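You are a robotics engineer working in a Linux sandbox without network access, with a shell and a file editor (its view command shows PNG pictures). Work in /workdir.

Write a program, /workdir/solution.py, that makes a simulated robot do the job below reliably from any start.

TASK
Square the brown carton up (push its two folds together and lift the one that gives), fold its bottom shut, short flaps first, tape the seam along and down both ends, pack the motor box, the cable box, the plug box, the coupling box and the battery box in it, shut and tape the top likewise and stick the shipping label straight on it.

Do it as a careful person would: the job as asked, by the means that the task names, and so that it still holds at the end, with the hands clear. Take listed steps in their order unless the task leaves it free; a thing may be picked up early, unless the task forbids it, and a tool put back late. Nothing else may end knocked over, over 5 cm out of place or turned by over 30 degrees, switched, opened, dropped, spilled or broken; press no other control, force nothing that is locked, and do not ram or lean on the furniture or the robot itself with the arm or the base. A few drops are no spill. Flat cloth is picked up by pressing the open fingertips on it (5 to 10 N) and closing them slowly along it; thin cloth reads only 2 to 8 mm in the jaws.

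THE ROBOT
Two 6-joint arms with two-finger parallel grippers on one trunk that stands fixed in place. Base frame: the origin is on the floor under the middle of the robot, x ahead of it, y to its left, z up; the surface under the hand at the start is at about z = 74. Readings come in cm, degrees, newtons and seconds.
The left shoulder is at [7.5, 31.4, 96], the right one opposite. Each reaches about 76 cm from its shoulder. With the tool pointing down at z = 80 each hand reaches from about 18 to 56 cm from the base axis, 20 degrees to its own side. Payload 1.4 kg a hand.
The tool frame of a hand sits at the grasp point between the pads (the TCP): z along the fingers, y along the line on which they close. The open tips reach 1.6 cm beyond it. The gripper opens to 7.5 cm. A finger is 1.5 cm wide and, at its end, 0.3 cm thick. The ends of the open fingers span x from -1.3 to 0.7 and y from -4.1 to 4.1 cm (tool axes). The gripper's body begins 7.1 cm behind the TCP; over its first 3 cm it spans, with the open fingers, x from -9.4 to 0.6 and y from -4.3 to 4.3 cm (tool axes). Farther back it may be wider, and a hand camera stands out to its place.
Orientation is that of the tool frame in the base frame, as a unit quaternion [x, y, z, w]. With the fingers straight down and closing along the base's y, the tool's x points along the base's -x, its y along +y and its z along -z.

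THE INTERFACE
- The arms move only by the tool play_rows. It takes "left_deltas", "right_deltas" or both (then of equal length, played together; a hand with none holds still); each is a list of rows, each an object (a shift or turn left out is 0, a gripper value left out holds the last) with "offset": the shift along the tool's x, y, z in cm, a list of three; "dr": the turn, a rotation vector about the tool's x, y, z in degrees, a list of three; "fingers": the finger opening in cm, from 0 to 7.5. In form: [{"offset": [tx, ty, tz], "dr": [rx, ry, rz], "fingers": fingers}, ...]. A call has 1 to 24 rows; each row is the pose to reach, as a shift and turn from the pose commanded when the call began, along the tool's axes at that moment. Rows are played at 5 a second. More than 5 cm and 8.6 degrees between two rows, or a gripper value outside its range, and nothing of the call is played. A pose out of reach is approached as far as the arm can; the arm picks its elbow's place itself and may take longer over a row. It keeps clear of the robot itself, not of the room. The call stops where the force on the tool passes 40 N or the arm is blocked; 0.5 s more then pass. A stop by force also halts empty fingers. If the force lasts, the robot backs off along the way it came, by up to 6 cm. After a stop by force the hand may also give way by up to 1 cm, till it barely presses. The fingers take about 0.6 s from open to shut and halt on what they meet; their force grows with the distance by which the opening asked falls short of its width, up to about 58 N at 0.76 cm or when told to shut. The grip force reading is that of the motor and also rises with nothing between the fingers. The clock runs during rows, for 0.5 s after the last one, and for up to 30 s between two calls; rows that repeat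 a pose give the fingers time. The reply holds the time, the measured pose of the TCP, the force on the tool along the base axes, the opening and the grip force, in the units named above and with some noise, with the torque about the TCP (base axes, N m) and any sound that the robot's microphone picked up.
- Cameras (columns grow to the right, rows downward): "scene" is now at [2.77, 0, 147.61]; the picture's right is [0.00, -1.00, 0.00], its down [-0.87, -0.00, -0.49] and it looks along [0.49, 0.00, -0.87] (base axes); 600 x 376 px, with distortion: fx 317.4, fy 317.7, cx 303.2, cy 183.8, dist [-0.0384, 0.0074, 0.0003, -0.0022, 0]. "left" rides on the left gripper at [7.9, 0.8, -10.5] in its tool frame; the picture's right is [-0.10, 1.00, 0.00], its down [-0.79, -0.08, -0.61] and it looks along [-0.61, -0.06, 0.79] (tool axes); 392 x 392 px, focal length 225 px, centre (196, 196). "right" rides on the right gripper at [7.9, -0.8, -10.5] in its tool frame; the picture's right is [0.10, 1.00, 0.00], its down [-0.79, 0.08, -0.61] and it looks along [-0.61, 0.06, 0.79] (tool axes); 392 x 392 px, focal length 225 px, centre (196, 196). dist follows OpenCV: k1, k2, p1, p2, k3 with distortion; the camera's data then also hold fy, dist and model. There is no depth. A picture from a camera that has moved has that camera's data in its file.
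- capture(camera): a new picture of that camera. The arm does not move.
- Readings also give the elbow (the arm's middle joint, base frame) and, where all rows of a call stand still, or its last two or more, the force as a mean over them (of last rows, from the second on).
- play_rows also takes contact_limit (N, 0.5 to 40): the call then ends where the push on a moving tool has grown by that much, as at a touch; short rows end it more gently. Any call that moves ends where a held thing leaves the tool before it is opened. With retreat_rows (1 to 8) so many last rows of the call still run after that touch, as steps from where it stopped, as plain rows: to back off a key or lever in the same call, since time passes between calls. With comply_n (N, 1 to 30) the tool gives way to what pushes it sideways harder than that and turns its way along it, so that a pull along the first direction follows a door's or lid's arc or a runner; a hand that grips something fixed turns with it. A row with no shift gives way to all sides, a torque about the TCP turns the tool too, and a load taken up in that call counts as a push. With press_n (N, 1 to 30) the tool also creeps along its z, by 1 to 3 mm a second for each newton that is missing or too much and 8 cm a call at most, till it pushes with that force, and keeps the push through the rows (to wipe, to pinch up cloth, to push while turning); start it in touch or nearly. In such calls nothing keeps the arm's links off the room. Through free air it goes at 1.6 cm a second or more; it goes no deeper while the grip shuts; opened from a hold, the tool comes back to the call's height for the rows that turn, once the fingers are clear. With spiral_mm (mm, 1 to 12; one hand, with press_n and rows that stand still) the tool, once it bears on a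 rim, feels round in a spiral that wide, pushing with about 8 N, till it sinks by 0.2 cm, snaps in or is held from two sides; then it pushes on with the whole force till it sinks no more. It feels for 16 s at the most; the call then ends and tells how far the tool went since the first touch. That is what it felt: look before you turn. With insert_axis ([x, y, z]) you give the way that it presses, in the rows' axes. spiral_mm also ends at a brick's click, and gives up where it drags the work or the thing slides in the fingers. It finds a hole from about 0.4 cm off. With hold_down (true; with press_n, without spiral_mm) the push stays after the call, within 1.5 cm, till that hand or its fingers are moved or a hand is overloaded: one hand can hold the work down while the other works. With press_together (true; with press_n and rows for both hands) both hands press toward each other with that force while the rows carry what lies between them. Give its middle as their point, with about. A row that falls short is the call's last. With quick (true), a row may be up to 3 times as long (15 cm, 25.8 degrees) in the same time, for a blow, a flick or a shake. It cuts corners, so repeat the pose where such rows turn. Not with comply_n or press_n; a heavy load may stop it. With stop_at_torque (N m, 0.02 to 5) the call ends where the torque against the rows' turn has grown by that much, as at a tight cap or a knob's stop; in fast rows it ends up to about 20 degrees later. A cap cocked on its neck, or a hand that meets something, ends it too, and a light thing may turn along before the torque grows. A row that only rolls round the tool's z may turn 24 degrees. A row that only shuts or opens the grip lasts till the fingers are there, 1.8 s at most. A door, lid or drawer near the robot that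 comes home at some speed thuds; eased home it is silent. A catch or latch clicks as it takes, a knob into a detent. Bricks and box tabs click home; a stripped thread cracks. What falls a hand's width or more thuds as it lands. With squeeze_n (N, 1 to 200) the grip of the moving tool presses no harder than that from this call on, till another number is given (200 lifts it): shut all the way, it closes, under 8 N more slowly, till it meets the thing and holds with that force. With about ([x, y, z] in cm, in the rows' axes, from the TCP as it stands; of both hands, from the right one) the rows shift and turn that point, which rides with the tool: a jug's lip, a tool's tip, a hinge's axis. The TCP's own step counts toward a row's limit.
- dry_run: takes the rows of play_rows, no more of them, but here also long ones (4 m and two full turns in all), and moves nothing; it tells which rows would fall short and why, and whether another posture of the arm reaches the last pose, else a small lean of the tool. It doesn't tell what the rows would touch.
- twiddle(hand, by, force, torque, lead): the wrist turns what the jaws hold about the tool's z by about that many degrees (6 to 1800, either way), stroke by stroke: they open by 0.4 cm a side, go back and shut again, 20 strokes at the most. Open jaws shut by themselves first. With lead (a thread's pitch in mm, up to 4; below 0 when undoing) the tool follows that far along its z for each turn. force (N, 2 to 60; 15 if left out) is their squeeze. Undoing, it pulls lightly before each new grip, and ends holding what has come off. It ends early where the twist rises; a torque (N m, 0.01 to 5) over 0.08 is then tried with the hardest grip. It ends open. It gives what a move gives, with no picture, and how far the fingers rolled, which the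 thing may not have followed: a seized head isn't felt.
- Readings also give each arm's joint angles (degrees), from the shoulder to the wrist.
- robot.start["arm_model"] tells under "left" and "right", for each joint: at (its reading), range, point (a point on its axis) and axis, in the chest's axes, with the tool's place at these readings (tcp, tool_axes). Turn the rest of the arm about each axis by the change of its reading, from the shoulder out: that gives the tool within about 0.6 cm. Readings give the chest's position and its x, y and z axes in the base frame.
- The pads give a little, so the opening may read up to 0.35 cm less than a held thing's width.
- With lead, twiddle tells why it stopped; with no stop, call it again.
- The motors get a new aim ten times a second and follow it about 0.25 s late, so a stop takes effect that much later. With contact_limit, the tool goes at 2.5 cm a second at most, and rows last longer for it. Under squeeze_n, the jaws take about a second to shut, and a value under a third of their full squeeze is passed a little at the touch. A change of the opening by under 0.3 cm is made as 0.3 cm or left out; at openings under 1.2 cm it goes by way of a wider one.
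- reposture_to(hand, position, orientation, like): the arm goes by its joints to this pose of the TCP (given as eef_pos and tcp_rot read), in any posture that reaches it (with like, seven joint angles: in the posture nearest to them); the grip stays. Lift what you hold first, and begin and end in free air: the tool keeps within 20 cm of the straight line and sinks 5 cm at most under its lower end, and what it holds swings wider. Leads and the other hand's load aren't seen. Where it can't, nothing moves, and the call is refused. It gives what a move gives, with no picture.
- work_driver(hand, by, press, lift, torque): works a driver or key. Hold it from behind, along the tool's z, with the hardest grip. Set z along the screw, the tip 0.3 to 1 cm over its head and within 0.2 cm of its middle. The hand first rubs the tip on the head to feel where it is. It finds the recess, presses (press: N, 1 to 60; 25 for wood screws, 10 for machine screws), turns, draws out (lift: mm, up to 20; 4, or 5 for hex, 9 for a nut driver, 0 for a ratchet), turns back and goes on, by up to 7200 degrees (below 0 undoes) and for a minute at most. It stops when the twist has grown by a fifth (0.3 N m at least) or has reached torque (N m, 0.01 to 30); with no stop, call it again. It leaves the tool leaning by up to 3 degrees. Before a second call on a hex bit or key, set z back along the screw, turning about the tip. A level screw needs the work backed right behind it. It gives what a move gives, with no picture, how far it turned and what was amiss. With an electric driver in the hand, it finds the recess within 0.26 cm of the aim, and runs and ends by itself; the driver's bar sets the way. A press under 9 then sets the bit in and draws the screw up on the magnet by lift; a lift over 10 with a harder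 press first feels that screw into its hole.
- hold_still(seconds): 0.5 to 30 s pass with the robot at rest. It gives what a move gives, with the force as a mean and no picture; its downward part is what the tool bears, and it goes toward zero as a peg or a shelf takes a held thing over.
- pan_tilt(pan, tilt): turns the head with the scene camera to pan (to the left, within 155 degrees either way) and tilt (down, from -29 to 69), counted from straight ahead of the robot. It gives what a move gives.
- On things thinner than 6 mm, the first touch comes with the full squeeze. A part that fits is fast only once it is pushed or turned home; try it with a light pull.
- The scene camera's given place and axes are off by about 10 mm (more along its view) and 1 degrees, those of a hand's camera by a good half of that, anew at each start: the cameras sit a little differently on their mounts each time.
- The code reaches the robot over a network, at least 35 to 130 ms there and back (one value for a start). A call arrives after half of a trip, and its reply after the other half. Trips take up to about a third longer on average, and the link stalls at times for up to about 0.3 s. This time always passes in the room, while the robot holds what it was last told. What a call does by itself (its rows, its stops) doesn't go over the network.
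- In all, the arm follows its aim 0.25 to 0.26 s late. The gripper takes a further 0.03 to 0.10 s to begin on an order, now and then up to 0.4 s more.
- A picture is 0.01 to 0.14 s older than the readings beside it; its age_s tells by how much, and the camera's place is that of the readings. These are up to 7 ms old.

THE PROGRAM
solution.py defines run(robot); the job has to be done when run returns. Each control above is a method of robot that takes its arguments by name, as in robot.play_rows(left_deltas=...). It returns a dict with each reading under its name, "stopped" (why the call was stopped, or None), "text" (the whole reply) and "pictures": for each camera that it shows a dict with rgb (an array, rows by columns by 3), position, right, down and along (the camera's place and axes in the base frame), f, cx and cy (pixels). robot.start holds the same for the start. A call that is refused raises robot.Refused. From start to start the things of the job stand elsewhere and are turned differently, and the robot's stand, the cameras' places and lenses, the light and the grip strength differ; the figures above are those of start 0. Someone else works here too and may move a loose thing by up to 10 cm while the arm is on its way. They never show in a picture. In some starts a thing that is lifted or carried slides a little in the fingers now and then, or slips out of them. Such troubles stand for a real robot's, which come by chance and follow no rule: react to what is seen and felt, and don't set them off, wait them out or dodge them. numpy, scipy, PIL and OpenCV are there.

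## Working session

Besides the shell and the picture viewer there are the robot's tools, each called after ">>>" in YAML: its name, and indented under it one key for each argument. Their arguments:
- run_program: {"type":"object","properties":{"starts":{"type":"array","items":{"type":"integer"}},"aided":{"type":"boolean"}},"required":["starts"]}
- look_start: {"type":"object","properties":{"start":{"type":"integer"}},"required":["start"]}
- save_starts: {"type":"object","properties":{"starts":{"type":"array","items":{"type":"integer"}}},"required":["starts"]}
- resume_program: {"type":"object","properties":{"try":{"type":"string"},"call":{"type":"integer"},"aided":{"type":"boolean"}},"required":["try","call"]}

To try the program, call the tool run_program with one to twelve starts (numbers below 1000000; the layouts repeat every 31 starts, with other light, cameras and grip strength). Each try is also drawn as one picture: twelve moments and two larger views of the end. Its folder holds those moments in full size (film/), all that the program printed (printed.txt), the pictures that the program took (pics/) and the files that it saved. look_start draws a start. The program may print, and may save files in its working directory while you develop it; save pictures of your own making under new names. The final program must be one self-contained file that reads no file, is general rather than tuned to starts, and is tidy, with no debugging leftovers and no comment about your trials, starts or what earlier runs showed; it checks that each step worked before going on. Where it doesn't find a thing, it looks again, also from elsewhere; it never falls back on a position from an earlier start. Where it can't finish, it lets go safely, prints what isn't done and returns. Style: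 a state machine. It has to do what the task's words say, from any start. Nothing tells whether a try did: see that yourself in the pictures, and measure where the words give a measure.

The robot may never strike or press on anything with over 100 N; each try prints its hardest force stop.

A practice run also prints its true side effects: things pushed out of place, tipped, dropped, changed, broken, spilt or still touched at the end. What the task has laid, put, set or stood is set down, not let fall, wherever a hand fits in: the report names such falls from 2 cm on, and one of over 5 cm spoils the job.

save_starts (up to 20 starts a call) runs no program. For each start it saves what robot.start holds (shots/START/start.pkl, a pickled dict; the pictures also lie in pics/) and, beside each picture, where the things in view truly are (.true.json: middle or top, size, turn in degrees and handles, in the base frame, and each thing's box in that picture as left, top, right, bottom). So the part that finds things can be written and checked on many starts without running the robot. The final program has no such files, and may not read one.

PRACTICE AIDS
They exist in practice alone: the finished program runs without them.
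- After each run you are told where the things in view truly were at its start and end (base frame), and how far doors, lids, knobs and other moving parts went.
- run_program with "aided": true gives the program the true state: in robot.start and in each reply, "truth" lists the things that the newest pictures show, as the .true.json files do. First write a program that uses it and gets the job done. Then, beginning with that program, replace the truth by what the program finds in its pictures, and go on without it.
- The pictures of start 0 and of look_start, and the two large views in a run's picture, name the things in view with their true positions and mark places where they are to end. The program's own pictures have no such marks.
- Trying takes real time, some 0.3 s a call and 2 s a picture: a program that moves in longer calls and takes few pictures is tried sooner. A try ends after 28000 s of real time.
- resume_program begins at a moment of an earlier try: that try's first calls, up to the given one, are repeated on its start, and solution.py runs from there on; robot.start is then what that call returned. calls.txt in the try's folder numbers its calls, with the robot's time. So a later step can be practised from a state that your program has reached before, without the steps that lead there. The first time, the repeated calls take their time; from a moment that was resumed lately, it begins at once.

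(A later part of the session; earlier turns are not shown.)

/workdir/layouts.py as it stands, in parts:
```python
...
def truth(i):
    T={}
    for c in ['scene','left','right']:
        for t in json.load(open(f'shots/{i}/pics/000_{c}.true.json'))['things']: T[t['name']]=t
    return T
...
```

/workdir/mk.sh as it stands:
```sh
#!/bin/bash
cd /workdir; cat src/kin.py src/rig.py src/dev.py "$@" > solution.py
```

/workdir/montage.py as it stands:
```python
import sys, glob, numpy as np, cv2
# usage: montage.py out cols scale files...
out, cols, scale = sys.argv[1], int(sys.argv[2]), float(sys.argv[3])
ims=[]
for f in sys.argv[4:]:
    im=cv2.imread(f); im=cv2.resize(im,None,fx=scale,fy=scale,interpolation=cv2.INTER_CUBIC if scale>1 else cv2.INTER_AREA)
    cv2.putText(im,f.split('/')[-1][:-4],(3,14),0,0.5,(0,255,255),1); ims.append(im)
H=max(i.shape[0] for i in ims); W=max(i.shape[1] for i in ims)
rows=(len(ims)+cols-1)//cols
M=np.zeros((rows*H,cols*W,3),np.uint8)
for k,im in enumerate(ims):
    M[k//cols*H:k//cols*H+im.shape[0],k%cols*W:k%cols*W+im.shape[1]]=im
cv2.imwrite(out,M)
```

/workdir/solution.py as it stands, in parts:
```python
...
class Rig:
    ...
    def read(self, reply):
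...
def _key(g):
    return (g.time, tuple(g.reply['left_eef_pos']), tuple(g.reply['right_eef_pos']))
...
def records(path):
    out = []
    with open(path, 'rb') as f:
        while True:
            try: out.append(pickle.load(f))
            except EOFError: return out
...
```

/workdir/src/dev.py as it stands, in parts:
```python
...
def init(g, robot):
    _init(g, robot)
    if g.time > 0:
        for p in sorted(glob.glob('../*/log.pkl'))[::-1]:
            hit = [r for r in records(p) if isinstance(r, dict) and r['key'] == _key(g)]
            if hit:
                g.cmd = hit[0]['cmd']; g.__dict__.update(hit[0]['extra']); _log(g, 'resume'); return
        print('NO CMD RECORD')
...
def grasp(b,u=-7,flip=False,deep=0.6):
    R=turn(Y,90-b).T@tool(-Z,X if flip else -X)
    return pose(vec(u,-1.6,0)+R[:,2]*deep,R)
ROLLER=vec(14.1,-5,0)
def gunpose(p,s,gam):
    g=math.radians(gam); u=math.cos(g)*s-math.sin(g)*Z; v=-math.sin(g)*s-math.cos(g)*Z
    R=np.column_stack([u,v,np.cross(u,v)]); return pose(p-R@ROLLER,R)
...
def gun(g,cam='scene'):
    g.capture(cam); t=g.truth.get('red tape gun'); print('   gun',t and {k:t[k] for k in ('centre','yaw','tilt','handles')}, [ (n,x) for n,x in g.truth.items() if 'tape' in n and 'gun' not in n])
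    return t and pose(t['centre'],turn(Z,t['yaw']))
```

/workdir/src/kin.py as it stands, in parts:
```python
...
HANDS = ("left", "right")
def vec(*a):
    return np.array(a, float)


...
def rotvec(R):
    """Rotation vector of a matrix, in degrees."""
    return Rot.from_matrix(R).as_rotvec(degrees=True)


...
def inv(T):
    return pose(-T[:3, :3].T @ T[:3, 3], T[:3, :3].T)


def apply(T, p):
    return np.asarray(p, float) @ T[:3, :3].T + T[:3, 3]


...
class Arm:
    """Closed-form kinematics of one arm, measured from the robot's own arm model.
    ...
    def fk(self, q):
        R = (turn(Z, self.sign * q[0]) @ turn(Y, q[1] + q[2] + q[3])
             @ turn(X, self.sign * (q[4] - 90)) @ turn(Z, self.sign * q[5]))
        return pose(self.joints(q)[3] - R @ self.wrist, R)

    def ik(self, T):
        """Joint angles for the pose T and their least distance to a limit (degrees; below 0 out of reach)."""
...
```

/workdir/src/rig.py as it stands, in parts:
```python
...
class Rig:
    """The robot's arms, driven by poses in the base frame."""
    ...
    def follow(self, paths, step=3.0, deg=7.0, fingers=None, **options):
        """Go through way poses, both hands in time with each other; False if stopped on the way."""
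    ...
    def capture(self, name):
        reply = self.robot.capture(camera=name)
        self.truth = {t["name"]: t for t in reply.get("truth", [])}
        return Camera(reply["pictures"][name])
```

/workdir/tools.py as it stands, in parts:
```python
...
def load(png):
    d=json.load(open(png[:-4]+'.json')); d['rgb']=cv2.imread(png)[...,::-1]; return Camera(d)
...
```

>>> run_program:
  starts: [17]
  aided: true

```text
start 17: the program ran to its end; ended at 41 s after 38 calls; force stops 0; side effects: pk gun is still touched; picture: runs/010_start17/film.png
truly, at the start (base frame, cm): brown carton middle [39.0, 8.5, 74.2], turned -90.0 degrees; motor box middle [26.4, 36.3, 76.1], turned -177.0 degrees; brown carton inside top [34.5, 8.5, 82.8], turned -90.0 degrees; cable box middle [61.4, 12.4, 75.8], turned 146.0 degrees; plug box middle [38.8, 33.5, 75.6], turned -85.0 degrees; coupling box middle [60.5, 40.1, 76.0], turned -95.0 degrees; battery box middle [65.4, 28.4, 75.3], turned -27.0 degrees; shipping label middle [64.5, -33.0, 81.5], turned -90.0 degrees; red tape gun middle [40.4, -35.6, 76.9], turned 10.0 degrees; brown carton left bottom flap middle [30.0, 12.0, 74.9], turned to 0.0 degrees (shut 90.0, open 0.0); brown carton left wall middle [39.0, 12.0, 74.9], turned to 2.0 degrees (shut 90.0, open 0.0); brown carton front bottom flap middle [29.6, 8.5, 74.2], turned to 0.0 degrees (shut 90.0, open 0.0); brown carton left top flap middle [48.0, 12.0, 74.9], turned to 0.0 degrees (shut 90.0, open 0.0); brown carton front top flap middle [48.4, 8.5, 74.2], turned to 0.0 degrees (shut 90.0, open 0.0); brown carton right bottom flap middle [30.0, -12.0, 74.5], turned to -0.0 degrees (shut 90.0, open 0.0); brown carton right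 wall middle [39.0, -12.0, 74.5], turned to 2.0 degrees (shut 90.0, open 0.0)
truly, at the end (base frame, cm): motor box middle [26.4, 36.3, 76.1], turned -177.0 degrees; brown carton inside top [34.5, 8.5, 82.8], turned -90.0 degrees; cable box middle [61.4, 12.4, 75.8], turned 146.0 degrees; plug box middle [38.8, 33.5, 75.6], turned -85.0 degrees; battery box middle [65.4, 28.4, 75.3], turned -27.0 degrees; shipping label middle [64.5, -33.0, 81.5], turned -90.0 degrees; red tape gun middle [44.9, -5.7, 99.3], turned -21.0 degrees; brown carton left top flap middle [48.0, 12.0, 74.9], turned to 0.0 degrees (shut 90.0, open 0.0); brown carton front top flap middle [48.4, 8.5, 74.2], turned to 0.0 degrees (shut 90.0, open 0.0); brown carton left wall middle [39.0, 12.0, 74.9], turned to 2.0 degrees (shut 90.0, open 0.0); brown carton back top flap middle [48.4, -8.5, 75.2], turned to 0.0 degrees (shut 90.0, open 0.0); brown carton left bottom flap middle [30.0, 12.0, 74.9], turned to 0.0 degrees (shut 90.0, open 0.0); brown carton front bottom flap middle [29.6, 8.5, 74.2], turned to 0.0 degrees (shut 90.0, open 0.0); brown carton back wall middle [39.0, -8.5, 75.2], turned to 178.0 degrees (shut 90.0, open 0.0); brown carton back bottom flap middle [29.6, -8.5, 75.2], turned to 0.0 degrees (shut 90.0, open 0.0); carton leaflet middle [83.9, 8.0, 87.3], turned -90.0 degrees
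truly, parts that move: brown carton left bottom flap turns from 90 (shut) to 0 (open) degrees: 0 at the start, 0 to 0 on the way, 0 at the end; brown carton left wall turns from 90 (shut) to 0 (open) degrees: 2 at the start, 2 to 2 on the way, 2 at the end; brown carton front bottom flap turns from 90 (shut) to 0 (open) degrees: 0 at the start, 0 to 0 on the way, 0 at the end; brown carton left top flap turns from 90 (shut) to 0 (open) degrees: 0 at the start, 0 to 0 on the way, 0 at the end; brown carton front top flap turns from 90 (shut) to 0 (open) degrees: 0 at the start, 0 to 0 on the way, 0 at the end; brown carton right bottom flap turns from 90 (shut) to 0 (open) degrees: -0 at the start, -0 to -0 on the way, -0 at the end; brown carton right wall turns from 90 (shut) to 0 (open) degrees: 2 at the start, 2 to 2 on the way, 2 at the end; brown carton back bottom flap turns from 90 (shut) to 0 (open) degrees: 0 at the start, 0 to 0 on the way, 0 at the end
   gun {'centre': [40.4, -35.6, 76.9], 'yaw': 10.0, 'tilt': 0, 'handles': [[31.5, -38.9, 76.9]]} []
at t=5 r tip [ 34.6 -38.3  74.6] err [ 0.6 -0.4  0.6] 1.4 F [ 0. -1.  2.] op 7.49
shut t=6 r tip [ 34.6 -38.3  74.6] err [ 0.5 -0.4  0.5] 1.4 F [-0. -1.  3.] op 2.18
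time_s: 6.2
left_eef_pos: [29.38, 26.69, 95.72]
left_tcp_rot: [0.003, 1.0, 0.005, 0.002]
left_force: [0.2, 0.0, 0.1]
left_mean force: [0.07, 0.02, -0.16]
left_wrist_torque: [-0.03, 0.02, -0.03]
left_opening: 7.49
left_grip_force: 0.0
left_joint angles: [7.2, 1.8, 0.0, 107.9, 70.1, 90.7, 6.9]
left_elbow: [8.8, 29.59, 122.42]
right_eef_pos: [34.26, -38.32, 76.18]
right_tcp_rot: [-0.08, 0.997, -0.001, 0.005]
right_force: [-0.4, -1.4, 3.4]
right_mean force: [-0.45, -1.07, 3.47]
right_wrist_torque: [0.19, 0.14, 0.04]
right_opening: 2.18
right_grip_force: 58.0
right_joint angles: [-13.1, 31.6, 0.0, 118.4, 29.4, 90.0, -22.4]
right_elbow: [21.4, -33.61, 118.49]
right joints allow a turn about the tool's z of: [150.0, -100.0]
chest position: [0.01, 0.0, 96.02]
chest axes: [[1.0, 0.0, 0.0], [0.0, 1.0, 0.0], [0.0, 0.0, 1.0]]
head pan, tilt: [19.6, 50.1]
lift t=8 r tip [ 32.2 -37.8  77.4] err [-1.8  0.1 -1.7] 3.6 F [-1. -1. -8.] op 2.18
   gun {'centre': [38.1, -34.9, 79.1], 'yaw': 13.0, 'tilt': 5, 'handles': [[29.4, -38.7, 79.8]]} []
down t=10 r tip [ 35.6 -46.   75.1] err [-0.1  0.   0.4] 0.6 F [0. 0. 0.] op 2.18
   gun {'centre': [37.9, -39.9, 76.9], 'yaw': 59.0, 'tilt': 0, 'handles': [[34.6, -48.8, 76.9]]} []
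at t=24 r tip [ 36.5 -45.8  74.3] err [ 0.2 -0.7  0.5] 1.6 F [-0. -1.  2.] op 7.49
shut t=25 r tip [ 36.7 -45.6  74.4] err [ 0.5 -0.5  0.6] 1.4 F [ 0. -0.  4.] op 2.18
lift t=28 r tip [ 35.4 -45.4  81.6] err [-0.8 -0.3 -2.2] 2.9 F [-0.  1. -6.] op 2.18
   gun {'centre': [36.4, -39.3, 83.7], 'yaw': 63.0, 'tilt': 3, 'handles': [[33.6, -48.4, 84.2]]} []
(array([ 33.49,  -7.6 , 137.93, -27.27,  69.7 , -40.54]), np.float64(37.06675287131668))
over t=37 r tip [39.8 -3.1 97.4] err [-1.7 -1.2 -4.7] 12.0 F [-0.  0. -2.] op 2.18
over t=38 r tip [ 41.7  -1.8 102.3] err [-0.7 -0.5 -5. ] 10.7 F [ 0.  0. -4.] op 2.18
   gun {'centre': [44.9, -5.7, 99.3], 'yaw': -21.0, 'tilt': 93, 'handles': [[38.1, -3.0, 105.3]]} []
[ 6.49 76.28 36.3  79.02 25.74 -4.43]
```

```bash
cd /workdir; python3 montage.py view/a.png 3 1 $(ls runs/010_start17/pics/*.png | tail -n 6); tail -3 runs/010_start17/calls.txt
```

```text
36 38.5 s capture
37 40.9 s play_rows
38 40.9 s capture
```

View /workdir/view/a.png

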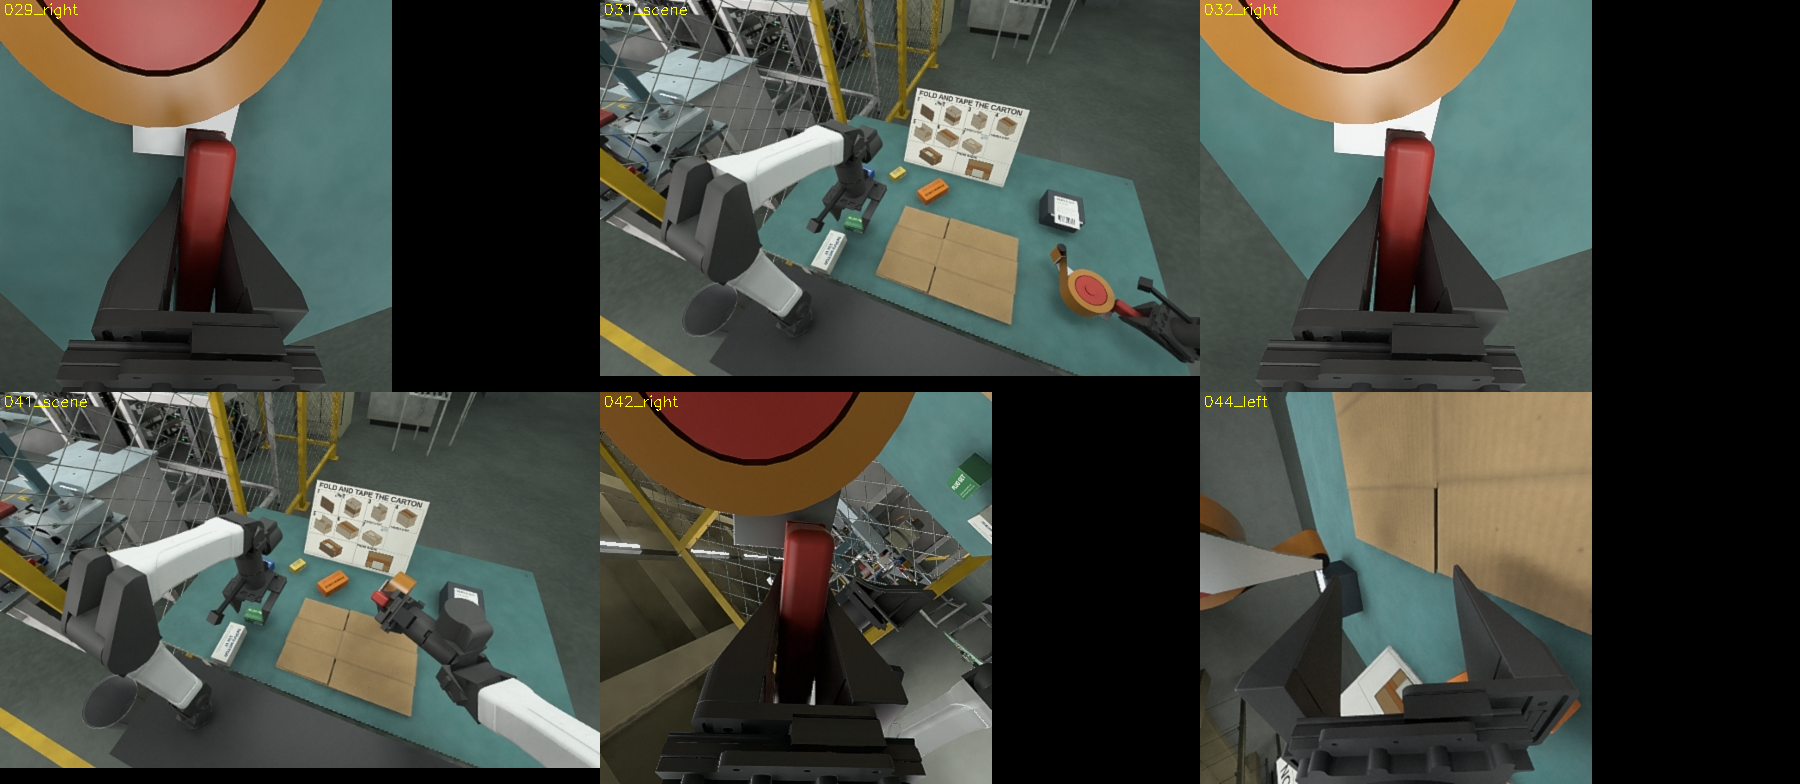

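```bash
cd /workdir; cat > exp/e7.py <<'EOF'
def run(robot):
    g = Rig(robot); h='right'; G=grasp(75,-6,True,0.9); a=g.arm[h]
    s=vec(-math.sin(1.1),math.cos(1.1),0)
    bias=a.ik(g.cmd[h])[0]-a.ik(g.now[h])[0]; print(bias)
    def to(p,gam,tag='',**k):
        g.follow({h:[a.fk(a.ik(gunpose(p,s,gam)@G)[0]+bias)]},step=1,deg=3,**k)
        N=g.now[h]@inv(G)
        print(tag,'want',p.round(1),'roller',apply(N,ROLLER).round(1),'u',N[:3,0],'F',g.force[h].round(1),'M',g.torque[h],[ (k,v) for k,v in g.reply.items() if 'sound' in k or 'hear' in k], g.reply['stopped'])
    p=vec(48,-10,0)
    for z in (80,78,77,76,75,74):
        to(p+Z*z,125)
    g.capture('left')
    for d in (2,4,6,9,12):
        to(p+Z*74+s*d,125)
    g.capture('left'); gun(g); print(g.truth.get('brown carton inside'))
    for z in (76,78,80):
        to(p+Z*z+s*(12),125)
    g.capture('left'); gun(g); print(g.truth.get('brown carton inside')); print(g.reply['text'])
EOF
./mk.sh exp/e7.py
```

```text
(no output)
```

>>> resume_program:
  try: "runs/010_start17"
  call: 37
  aided: true

```text
start 17: the program ran to its end; ended at 55 s after 19 calls; force stops 0; side effects: pk gun is still touched; picture: runs/011_start17/film.png
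truly, at the start (base frame, cm): brown carton middle [39.0, 8.5, 74.2], turned -90.0 degrees; motor box middle [26.4, 36.3, 76.1], turned -177.0 degrees; brown carton inside top [34.5, 8.5, 82.8], turned -90.0 degrees; cable box middle [61.4, 12.4, 75.8], turned 146.0 degrees; plug box middle [38.8, 33.5, 75.6], turned -85.0 degrees; coupling box middle [60.5, 40.1, 76.0], turned -95.0 degrees; battery box middle [65.4, 28.4, 75.3], turned -27.0 degrees; shipping label middle [64.5, -33.0, 81.5], turned -90.0 degrees; red tape gun middle [40.4, -35.6, 76.9], turned 10.0 degrees; brown carton left bottom flap middle [30.0, 12.0, 74.9], turned to 0.0 degrees (shut 90.0, open 0.0); brown carton left wall middle [39.0, 12.0, 74.9], turned to 2.0 degrees (shut 90.0, open 0.0); brown carton front bottom flap middle [29.6, 8.5, 74.2], turned to 0.0 degrees (shut 90.0, open 0.0); brown carton left top flap middle [48.0, 12.0, 74.9], turned to 0.0 degrees (shut 90.0, open 0.0); brown carton front top flap middle [48.4, 8.5, 74.2], turned to 0.0 degrees (shut 90.0, open 0.0); brown carton right bottom flap middle [30.0, -12.0, 74.5], turned to -0.0 degrees (shut 90.0, open 0.0); brown carton right wall middle [39.0, -12.0, 74.5], turned to 2.0 degrees (shut 90.0, open 0.0)
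truly, at the end (base frame, cm): motor box middle [26.4, 36.3, 76.1], turned -177.0 degrees; brown carton inside top [34.5, 8.5, 82.8], turned -90.0 degrees; cable box middle [61.4, 12.4, 75.8], turned 146.0 degrees; plug box middle [38.8, 33.5, 75.6], turned -85.0 degrees; battery box middle [65.4, 28.4, 75.3], turned -27.0 degrees; shipping label middle [64.5, -33.0, 81.5], turned -90.0 degrees; red tape gun middle [35.3, -3.0, 93.6], turned -21.0 degrees; brown carton left top flap middle [48.0, 12.0, 74.9], turned to 0.0 degrees (shut 90.0, open 0.0); brown carton front top flap middle [48.4, 8.5, 74.2], turned to 0.0 degrees (shut 90.0, open 0.0); brown carton left wall middle [39.0, 12.0, 74.9], turned to 2.0 degrees (shut 90.0, open 0.0); brown carton back top flap middle [48.4, -8.5, 75.1], turned to 0.4 degrees (shut 90.0, open 0.0); brown carton left bottom flap middle [30.0, 12.0, 74.9], turned to 0.0 degrees (shut 90.0, open 0.0); brown carton front bottom flap middle [29.6, 8.5, 74.2], turned to -0.0 degrees (shut 90.0, open 0.0); brown carton back wall middle [39.0, -8.5, 75.2], turned to 178.0 degrees (shut 90.0, open 0.0); brown carton back bottom flap middle [29.6, -8.5, 75.2], turned to 0.0 degrees (shut 90.0, open 0.0); carton leaflet middle [83.9, 8.0, 87.3], turned -90.0 degrees
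truly, parts that move: brown carton left bottom flap turns from 90 (shut) to 0 (open) degrees: 0 at the start, 0 to 0 on the way, 0 at the end; brown carton left wall turns from 90 (shut) to 0 (open) degrees: 2 at the start, 2 to 2 on the way, 2 at the end; brown carton front bottom flap turns from 90 (shut) to 0 (open) degrees: 0 at the start, 0 to 0 on the way, -0 at the end; brown carton left top flap turns from 90 (shut) to 0 (open) degrees: 0 at the start, 0 to 0 on the way, 0 at the end; brown carton front top flap turns from 90 (shut) to 0 (open) degrees: 0 at the start, 0 to 0 on the way, 0 at the end; brown carton right bottom flap turns from 90 (shut) to 0 (open) degrees: -0 at the start, -0 to -0 on the way, 0 at the end; brown carton right wall turns from 90 (shut) to 0 (open) degrees: 2 at the start, 2 to 2 on the way, 2 at the end; brown carton back bottom flap turns from 90 (shut) to 0 (open) degrees: 0 at the start, 0 to 0 on the way, 0 at the end
.82] F [-0.3  2.1 -0.3] M [ 0.13  0.43 -0.09] [] None
 want [ 48. -10.  76.] roller [49.  -9.4 76.7] u [ 0.51 -0.26 -0.82] F [-0.9  1.8  0.1] M [ 0.07  0.42 -0.1 ] [] None
 want [ 48. -10.  75.] roller [49.2 -9.3 75.8] u [ 0.51 -0.26 -0.82] F [0.4 1.4 0.3] M [ 0.1   0.43 -0.11] [] None
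 want [ 48. -10.  74.] roller [50.1 -9.1 75.6] u [ 0.53 -0.25 -0.81] F [-0.3  1.8  0.8] M [ 0.06  0.42 -0.09] [] None
 want [46.2 -9.1 74. ] roller [49.2 -8.1 75.5] u [ 0.55 -0.24 -0.8 ] F [ 3.5  1.2 -1.6] M [0.07 0.33 0.1 ] [] None
 want [44.4 -8.2 74. ] roller [48.  -7.3 75.5] u [ 0.57 -0.25 -0.78] F [ 5.3  2.7 -4.7] M [0.01 0.24 0.11] [] None
 want [42.7 -7.3 74. ] roller [46.4 -6.5 75.5] u [ 0.58 -0.25 -0.78] F [ 5.6  2.3 -5. ] M [0.   0.24 0.06] [] None
 want [40.  -5.9 74. ] roller [44.2 -5.2 75.5] u [ 0.59 -0.25 -0.76] F [ 4.6  2.1 -5.4] M [-0.04  0.18  0.1 ] [] None
 want [37.3 -4.6 74. ] roller [41.8 -3.7 75.5] u [ 0.61 -0.25 -0.75] F [ 3.   2.9 -2.7] M [-0.08  0.17  0.13] [] None
   gun {'centre': [37.1, -1.7, 90.0], 'yaw': -18.0, 'tilt': 93, 'handles': [[29.7, 1.0, 95.3]]} []
{'name': 'brown carton inside', 'top': [34.5, 8.5, 82.8], 'size': [22.8, 15.8], 'yaw': -90.0}
 want [37.3 -4.6 76. ] roller [40.9 -4.2 76.8] u [ 0.59 -0.25 -0.76] F [ 3.3  1.2 -7.8] M [0.16 0.15 0.09] [] None
 want [37.3 -4.6 78. ] roller [40.  -4.9 77.9] u [ 0.58 -0.26 -0.77] F [ 1.5 -0.9 -8.4] M [0.2  0.19 0.07] [] None
 want [37.3 -4.6 80. ] roller [39.5 -5.3 79.3] u [ 0.58 -0.27 -0.77] F [ 1.5 -1.2 -8.9] M [0.18 0.17 0.08] [] None
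   gun {'centre': [35.3, -2.9, 93.6], 'yaw': -21.0, 'tilt': 91, 'handles': [[28.1, -0.2, 99.1]]} []
{'name': 'brown carton inside', 'top': [34.5, 8.5, 82.8], 'size': [22.8, 15.8], 'yaw': -90.0}
time_s: 54.7
left_eef_pos: [49.41, 10.08, 84.7]
left_tcp_rot: [0.028, 0.85, -0.517, -0.095]
left_force: [-8.7, -1.4, 0.2]
left_wrist_torque: [0.12, 0.0, 0.01]
left_opening: 7.49
left_grip_force: 0.1
left_joint angles: [6.8, 76.2, 0.0, 35.5, 79.1, 27.1, -3.5]
left_elbow: [33.41, 26.71, 102.31]
right_eef_pos: [30.71, -0.24, 96.72]
right_tcp_rot: [-0.576, 0.519, 0.08, 0.627]
right_force: [1.5, -1.2, -8.9]
right_wrist_torque: [0.18, 0.17, 0.08]
right_opening: 2.18
right_grip_force: 57.6
right_joint angles: [54.1, -10.6, 0.0, 157.1, -44.9, 88.8, -41.0]
right_elbow: [4.31, -32.31, 122.01]
right joints allow a turn about the tool's z of: [160.0, -70.0]
chest position: [0.01, 0.0, 96.02]
chest axes: [[1.0, 0.0, 0.0], [0.0, 1.0, 0.0], [0.0, 0.0, 1.0]]
head pan, tilt: [19.6, 50.1]
```

```bash
cd /workdir; head -4 runs/011_start17/printed.txt; python3 montage.py view/a.png 3 1.5 $(ls runs/011_start17/pics/*left.png | tail -n 3); tail -12 runs/011_start17/calls.txt
```

```text
NO CMD RECORD
[0. 0. 0. 0. 0. 0.]
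 want [ 48. -10.  80.] roller [48.6 -9.5 80.7] u [ 0.51 -0.26 -0.82] F [-0.5  0.5 -0.4] M [ 0.11  0.46 -0.1 ] [] None
 want [ 48. -10.  78.] roller [48.4 -9.6 78.4] u [ 0.5  -0.26 -0.82] F [-0.6  1.5 -0.3] M [ 0.12  0.44 -0.12] [] None
45 47.4 s play_rows
46 48.4 s play_rows
47 49.3 s play_rows
48 50.6 s play_rows
49 51.7 s play_rows
50 51.8 s capture
51 51.8 s capture
52 52.8 s play_rows
53 53.7 s play_rows
54 54.7 s play_rows
55 54.7 s capture
56 54.8 s capture
```

View /workdir/view/a.png

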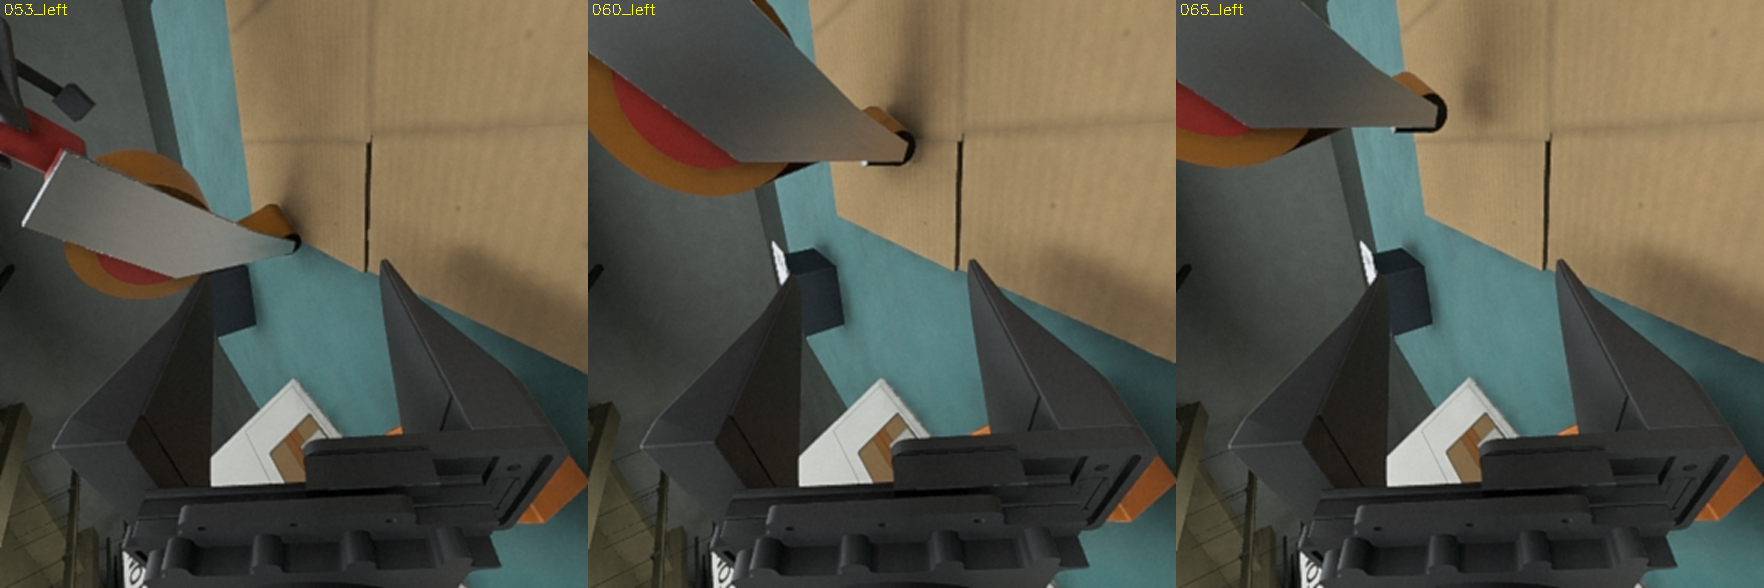

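```bash
cd /workdir; cat > exp/e7.py <<'EOF'
def run(robot):
    print(glob.glob('../*'), glob.glob('/workdir/*'))
    g = Rig(robot); h='right'; G=grasp(75,-6,True,0.9); a=g.arm[h]; print(_key(g))
    s=vec(-math.sin(1.1),math.cos(1.1),0)
    bias=a.ik(g.cmd[h])[0]-a.ik(g.now[h])[0]; print(bias)
    def to(p,gam,tag='',**k):
        g.follow({h:[a.fk(a.ik(gunpose(p,s,gam)@G)[0]+bias)]},step=1,deg=3,**k)
        N=g.now[h]@inv(G)
        print(tag,'want',p.round(1),'roller',apply(N,ROLLER).round(1),'u',N[:3,0],'F',g.force[h].round(1), g.reply['stopped'] or '', [l for l in g.reply['text'].split('\n') if not l.startswith(('left','right_','chest','head','time','right j'))])
    p=vec(45,-10,0)
    for z in (78,74,72,70):
        to(p+Z*z,125)
    g.capture('left')
    for d in (3,6,9):
        to(p+Z*70+s*d,125)
    g.capture('left')
    for z in (74,78,82):
        to(p+Z*z+s*9,125)
    g.capture('left'); gun(g); print(g.truth.get('brown carton inside'))
EOF
./mk.sh exp/e7.py; python3 -c "
exec(open('solution.py').read())
print([r['key'] for r in records('runs/010_start17/log.pkl')][-2:])"
```

```text
[(38.4, (29.38, 26.69, 95.72), (40.87, -3.17, 102.37)), (40.9, (49.28, 10.2, 84.07), (40.84, -3.14, 102.37))]
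```

>>> resume_program:
  try: "runs/010_start17"
  call: 37
  aided: true

```text
start 17: the program ran to its end; ended at 54 s after 14 calls; force stops 0; side effects: pk gun is still touched; picture: runs/012_start17/film.png
truly, at the start (base frame, cm): brown carton middle [39.0, 8.5, 74.2], turned -90.0 degrees; motor box middle [26.4, 36.3, 76.1], turned -177.0 degrees; brown carton inside top [34.5, 8.5, 82.8], turned -90.0 degrees; cable box middle [61.4, 12.4, 75.8], turned 146.0 degrees; plug box middle [38.8, 33.5, 75.6], turned -85.0 degrees; coupling box middle [60.5, 40.1, 76.0], turned -95.0 degrees; battery box middle [65.4, 28.4, 75.3], turned -27.0 degrees; shipping label middle [64.5, -33.0, 81.5], turned -90.0 degrees; red tape gun middle [40.4, -35.6, 76.9], turned 10.0 degrees; brown carton left bottom flap middle [30.0, 12.0, 74.9], turned to 0.0 degrees (shut 90.0, open 0.0); brown carton left wall middle [39.0, 12.0, 74.9], turned to 2.0 degrees (shut 90.0, open 0.0); brown carton front bottom flap middle [29.6, 8.5, 74.2], turned to 0.0 degrees (shut 90.0, open 0.0); brown carton left top flap middle [48.0, 12.0, 74.9], turned to 0.0 degrees (shut 90.0, open 0.0); brown carton front top flap middle [48.4, 8.5, 74.2], turned to 0.0 degrees (shut 90.0, open 0.0); brown carton right bottom flap middle [30.0, -12.0, 74.5], turned to -0.0 degrees (shut 90.0, open 0.0); brown carton right wall middle [39.0, -12.0, 74.5], turned to 2.0 degrees (shut 90.0, open 0.0)
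truly, at the end (base frame, cm): motor box middle [26.4, 36.3, 76.1], turned -177.0 degrees; brown carton inside top [34.5, 8.5, 82.8], turned -90.0 degrees; cable box middle [61.4, 12.4, 75.8], turned 146.0 degrees; plug box middle [38.8, 33.5, 75.6], turned -85.0 degrees; battery box middle [65.4, 28.4, 75.3], turned -27.0 degrees; shipping label middle [64.5, -33.0, 81.5], turned -90.0 degrees; red tape gun middle [34.4, -4.3, 95.3], turned -21.0 degrees; brown carton left top flap middle [48.0, 12.0, 74.9], turned to 0.0 degrees (shut 90.0, open 0.0); brown carton front top flap middle [48.4, 8.5, 74.2], turned to 0.0 degrees (shut 90.0, open 0.0); brown carton left wall middle [39.0, 12.0, 74.9], turned to 2.0 degrees (shut 90.0, open 0.0); brown carton back top flap middle [48.4, -8.5, 75.1], turned to 0.4 degrees (shut 90.0, open 0.0); brown carton left bottom flap middle [30.0, 12.0, 74.9], turned to 0.0 degrees (shut 90.0, open 0.0); brown carton front bottom flap middle [29.6, 8.5, 74.2], turned to -0.0 degrees (shut 90.0, open 0.0); brown carton back wall middle [39.0, -8.5, 75.2], turned to 178.0 degrees (shut 90.0, open 0.0); brown carton back bottom flap middle [29.6, -8.5, 75.2], turned to 0.0 degrees (shut 90.0, open 0.0); carton leaflet middle [83.9, 8.0, 87.3], turned -90.0 degrees
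truly, parts that move: brown carton left bottom flap turns from 90 (shut) to 0 (open) degrees: 0 at the start, 0 to 0 on the way, 0 at the end; brown carton left wall turns from 90 (shut) to 0 (open) degrees: 2 at the start, 2 to 2 on the way, 2 at the end; brown carton front bottom flap turns from 90 (shut) to 0 (open) degrees: 0 at the start, 0 to 0 on the way, -0 at the end; brown carton left top flap turns from 90 (shut) to 0 (open) degrees: 0 at the start, 0 to 0 on the way, 0 at the end; brown carton front top flap turns from 90 (shut) to 0 (open) degrees: 0 at the start, 0 to 0 on the way, 0 at the end; brown carton right bottom flap turns from 90 (shut) to 0 (open) degrees: -0 at the start, -0 to -0 on the way, -0 at the end; brown carton right wall turns from 90 (shut) to 0 (open) degrees: 2 at the start, 2 to 2 on the way, 2 at the end; brown carton back top flap turns from 90 (shut) to 0 (open) degrees: 0 at the start, 0 to 0.4 on the way, 0.4 at the end
['../005_start1', '../008_start17', '../007_start17', '../006_start17', '../004_start1', '../003_start0', '../010_start17', '../012_start17', '../002_start1', '../009_start17', '../011_start17'] ['/workdir/layouts.py', '/workdir/src', '/workdir/NOTES.md', '/workdir/shots', '/workdir/montage.py', '/workdir/solution.py', '/workdir/search1.py', '/workdir/mk.sh', '/workdir/view', '/workdir/pics', '/workdir/start0', '/workdir/tools.py', '/workdir/runs', '/workdir/exp']
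NO CMD RECORD
(40.9, (49.29, 10.2, 84.07), (40.85, -3.15, 102.39))
[0. 0. 0. 0. 0. 0.]
 want [ 45. -10.  78.] roller [45.9 -9.6 78.2] u [ 0.52 -0.26 -0.82] F [-1.1  1.9  0.6]  []
 want [ 45. -10.  74.] roller [47.4 -9.2 75.2] u [ 0.54 -0.25 -0.8 ] F [-0.5  1.9  0.7]  []
 want [ 45. -10.  72.] roller [49.4 -8.7 75. ] u [ 0.59 -0.24 -0.77] F [-0.3  2.2  1.7]  []
 want [ 45. -10.  70.] roller [51.  -8.3 74.8] u [ 0.63 -0.23 -0.74] F [-1.9  1.3  3. ]  []
 want [42.3 -8.6 70. ] roller [49.  -6.8 74.9] u [ 0.64 -0.22 -0.73] F [ 1.8 -0.8  3.8]  []
 want [39.7 -7.3 70. ] roller [46.6 -5.3 74.9] u [ 0.66 -0.21 -0.72] F [ 1.6 -0.1  2.4]  []
 want [37.  -5.9 70. ] roller [44.3 -3.7 75. ] u [ 0.67 -0.21 -0.71] F [2.6 0.1 3.6]  []
 want [37.  -5.9 74. ] roller [41.5 -5.  75.3] u [ 0.61 -0.24 -0.76] F [ 4.6  1.9 -7.4]  []
 want [37.  -5.9 78. ] roller [39.5 -6.7 77.2] u [ 0.58 -0.27 -0.77] F [ 1.2 -2.  -8.7]  []
 want [37.  -5.9 82. ] roller [38.8 -6.7 80.7] u [ 0.58 -0.27 -0.77] F [ 1.7 -1.5 -9. ]  []
   gun {'centre': [34.4, -4.3, 95.3], 'yaw': -21.0, 'tilt': 91, 'handles': [[27.2, -1.4, 100.8]]} []
{'name': 'brown carton inside', 'top': [34.5, 8.5, 82.8], 'size': [22.8, 15.8], 'yaw': -90.0}
```

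```bash
cd /workdir; python3 montage.py view/a.png 3 1.2 $(ls runs/012_start17/pics/*left.png | tail -n 3)
python3 - <<'EOF'
s=open('/workdir/src/dev.py').read()
s=s.replace("isinstance(r, dict) and r['key'] == _key(g)]","isinstance(r, dict) and abs(r['key'][0] - g.time) < 0.15 and np.abs(np.array(r['key'][1:]) - np.array(_key(g)[1:])).max() < 0.12]")
open('/workdir/src/dev.py','w').write(s)
EOF
```

```text
(no output)
```

View /workdir/view/a.png

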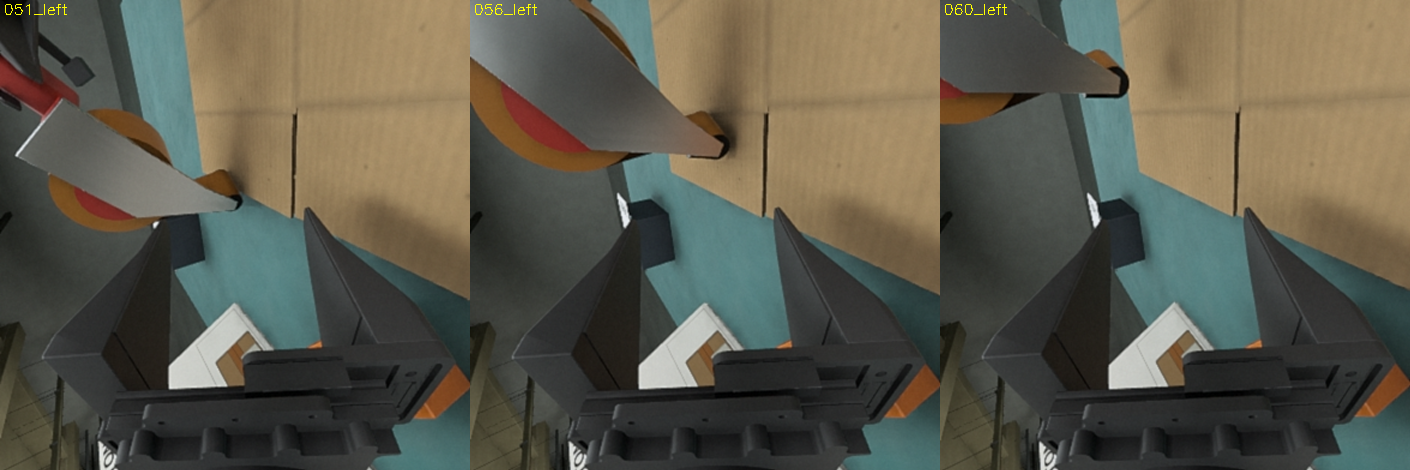

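```bash
cd /workdir
python3 - <<'EOF'
exec(open('src/kin.py').read()+open('src/rig.py').read()+open('src/dev.py').read())
st=pickle.load(open('shots/17/start.pkl','rb'))
A={h:Arm(st['arm_model'][h],np.array(st['chest position'])) for h in HANDS}
def jac(a,q):
    T=a.fk(q); J=[]
    for i in range(6):
        d=np.zeros(6); d[i]=0.01; T2=a.fk(q+d)
        J.append(np.r_[(T2[:3,3]-T[:3,3])/100,np.radians(rotvec(T2[:3,:3]@T[:3,:3].T))]/math.radians(0.01))
    return np.array(J).T
D=[];TA=[]
for r in records('runs/010_start17/log.pkl'):
    h='right';a=A[h]
    q=r['q'][h]; e=a.ik(r['cmd'][h])[0]-q
    tau=-jac(a,q).T@np.r_[r['F'][h],r['M'][h]]
    D.append(e);TA.append(tau); print(r['key'][0],q.round(),e,tau)
D=np.radians(D);TA=np.array(TA)
for i in range(6): p=np.polyfit(D[:,i],TA[:,i],1); print(i,p,np.std(TA[:,i]-np.polyval(p,D[:,i])))
EOF
```

```text
1.2 [-13.  19. 108.  54.  90. -22.] [ 0.27  0.31  1.22 -2.54  0.   -1.43] [ 0.26  0.75  0.98  0.22 -0.19  0.01]
1.9 [-13.  19. 110.  50.  90. -23.] [ 0.48  0.69  0.87 -1.19 -0.02 -1.16] [ 0.33  0.82  1.07  0.3  -0.16 -0.02]
3.3 [-13.  31. 117.  32.  90. -24.] [ 0.17  0.53  0.67 -1.69  0.    0.47] [ 0.1   0.47  0.48  0.07 -0.13  0.14]
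4.1 [-13.  32. 117.  30.  90. -23.] [ 0.2   0.72  0.99 -0.98 -0.04  0.83] [ 0.15  0.73  0.43 -0.08 -0.19  0.11]
4.8 [-13.  32. 118.  30.  90. -23.] [ 0.29  0.96  0.48 -0.07 -0.11  0.84] [ 0.19  0.66  0.5   0.03 -0.17  0.11]
6.2 [-13.  32. 118.  29.  90. -22.] [ 0.29  0.96  0.38  0.03 -0.11  0.24] [ 0.3   0.73  0.21 -0.36 -0.09  0.08]
7.8 [-13.  27. 118.  39.  90. -22.] [ 0.29 -2.38 -1.94  0.79 -0.41  0.14] [ 0.29 -2.38 -1.47  0.16 -0.21  0.13]
10.5 [-21.  33. 115.  33.  90. -76.] [-0.2   0.55  0.13 -0.99 -0.4  -0.6 ] [-0.25  0.05  0.07  0.05  0.13  0.05]
11.9 [-21.  33. 115.  32.  90. -76.] [-0.2   0.55  0.13 -0.39 -0.4  -0.5 ] [-0.24  0.44  0.46  0.15  0.11 -0.05]
13.2 [-21.  22. 108.  50.  90. -76.] [-0.2  -0.53 -1.45  1.98 -0.4  -0.4 ] [-0.41 -0.7  -0.49  0.09  0.33 -0.09]
17.8 [-38.  22. 108.  51.  79.  48.] [-0.57  0.17  0.92 -0.85 -1.3   2.23] [ 0.09  0.79  1.35  0.58  0.05 -0.08]
19.4 [-42.  21. 109.  51.  76.  80.] [-0.41  0.42  1.07 -0.76 -1.28  2.34] [-0.04  0.67  1.07  0.46  0.12 -0.06]
20.4 [-42.  29. 112.  43.  76.  80.] [ 0.18  0.87  0.31 -1.65 -0.84 -0.89] [-0.29  0.57  0.47 -0.01  0.25 -0.14]
21.1 [-42.  30. 112.  40.  76.  79.] [ 0.15  1.19  0.6  -0.89 -1.35 -1.19] [ 0.27  1.12  0.81  0.01  0.14 -0.13]
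22.1 [-42.  36. 114.  33.  76.  79.] [ 0.08  0.96  0.41 -1.84 -0.44 -0.19] [ 0.26  0.99  0.75  0.09  0.11 -0.03]
22.8 [-42.  37. 114.  31.  76.  79.] [ 0.01  1.06  0.73 -1.2  -0.84 -0.45] [ 0.27  0.87  0.75  0.17  0.06 -0.07]
23.6 [-42.  37. 114.  30.  76.  79.] [ 0.05  1.11  0.41 -0.24 -1.01 -0.46] [ 0.29  0.55  0.31 -0.07 -0.06 -0.09]
25.0 [-42.  37. 114.  30.  75.  79.] [ 0.05  1.11  0.41 -0.04 -0.11 -0.56] [ 0.08  1.15  0.64 -0.08 -0.04 -0.03]
27.6 [-42.  26. 111.  47.  77.  79.] [-0.05 -2.11 -1.59  2.67 -2.71 -0.66] [-0.22 -1.83 -1.32  0.17 -0.65  0.03]
28.6 [-42.  21. 103.  59.  77.  79.] [-0.05 -1.59 -1.21  3.67 -2.91 -0.66] [-0.01 -1.64 -1.28  0.16 -0.8   0.06]
33.2 [  8.   0. 119.  16.  73.   1.] [ 0.18 -2.4   0.01 -3.51 -1.41 -1.68] [ 0.94 -1.    0.61  0.86 -0.54  0.  ]
35.8 [ 34. -10. 127.  -4.  70. -37.] [-0.01 -2.41  0.07 -7.39 -0.7  -3.84] [ 0.54 -1.69 -0.24 -0.   -0.3  -0.3 ]
36.7 [ 34.  -7. 138. -17.  70. -38.] [ -0.01  -0.4   -0.27 -10.07  -0.6   -2.74] [ 0.01 -0.84 -0.87 -0.55  0.03 -0.43]
37.6 [ 34.  -7. 138. -29.  70. -40.] [-0.07 -0.92 -0.73 -8.52 -0.85 -3.25] [ 0.09 -1.01 -1.12 -0.74 -0.01 -0.44]
38.4 [ 33.  -7. 138. -29.  70. -40.] [ 0.05 -1.42 -1.12 -6.47 -0.62 -3.51] [-0.01 -1.69 -1.76 -0.97 -0.02 -0.44]
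40.9 [ 33.  -7. 138. -29.  69. -40.] [ 0.05 -1.42 -1.12 -6.47 -0.42 -3.41] [ 0.13 -1.95 -2.04 -1.12 -0.07 -0.46]
0 [32.13  0.1 ] 0.24565048619722132
1 [49.16 -0.02] 0.3866336416095421
2 [55.86  0.  ] 0.41342683523749485
3 [4.21 0.12] 0.35297574552512334
4 [10.68  0.05] 0.2154809822249501
5 [ 4.96 -0.01] 0.11834933630108739
```

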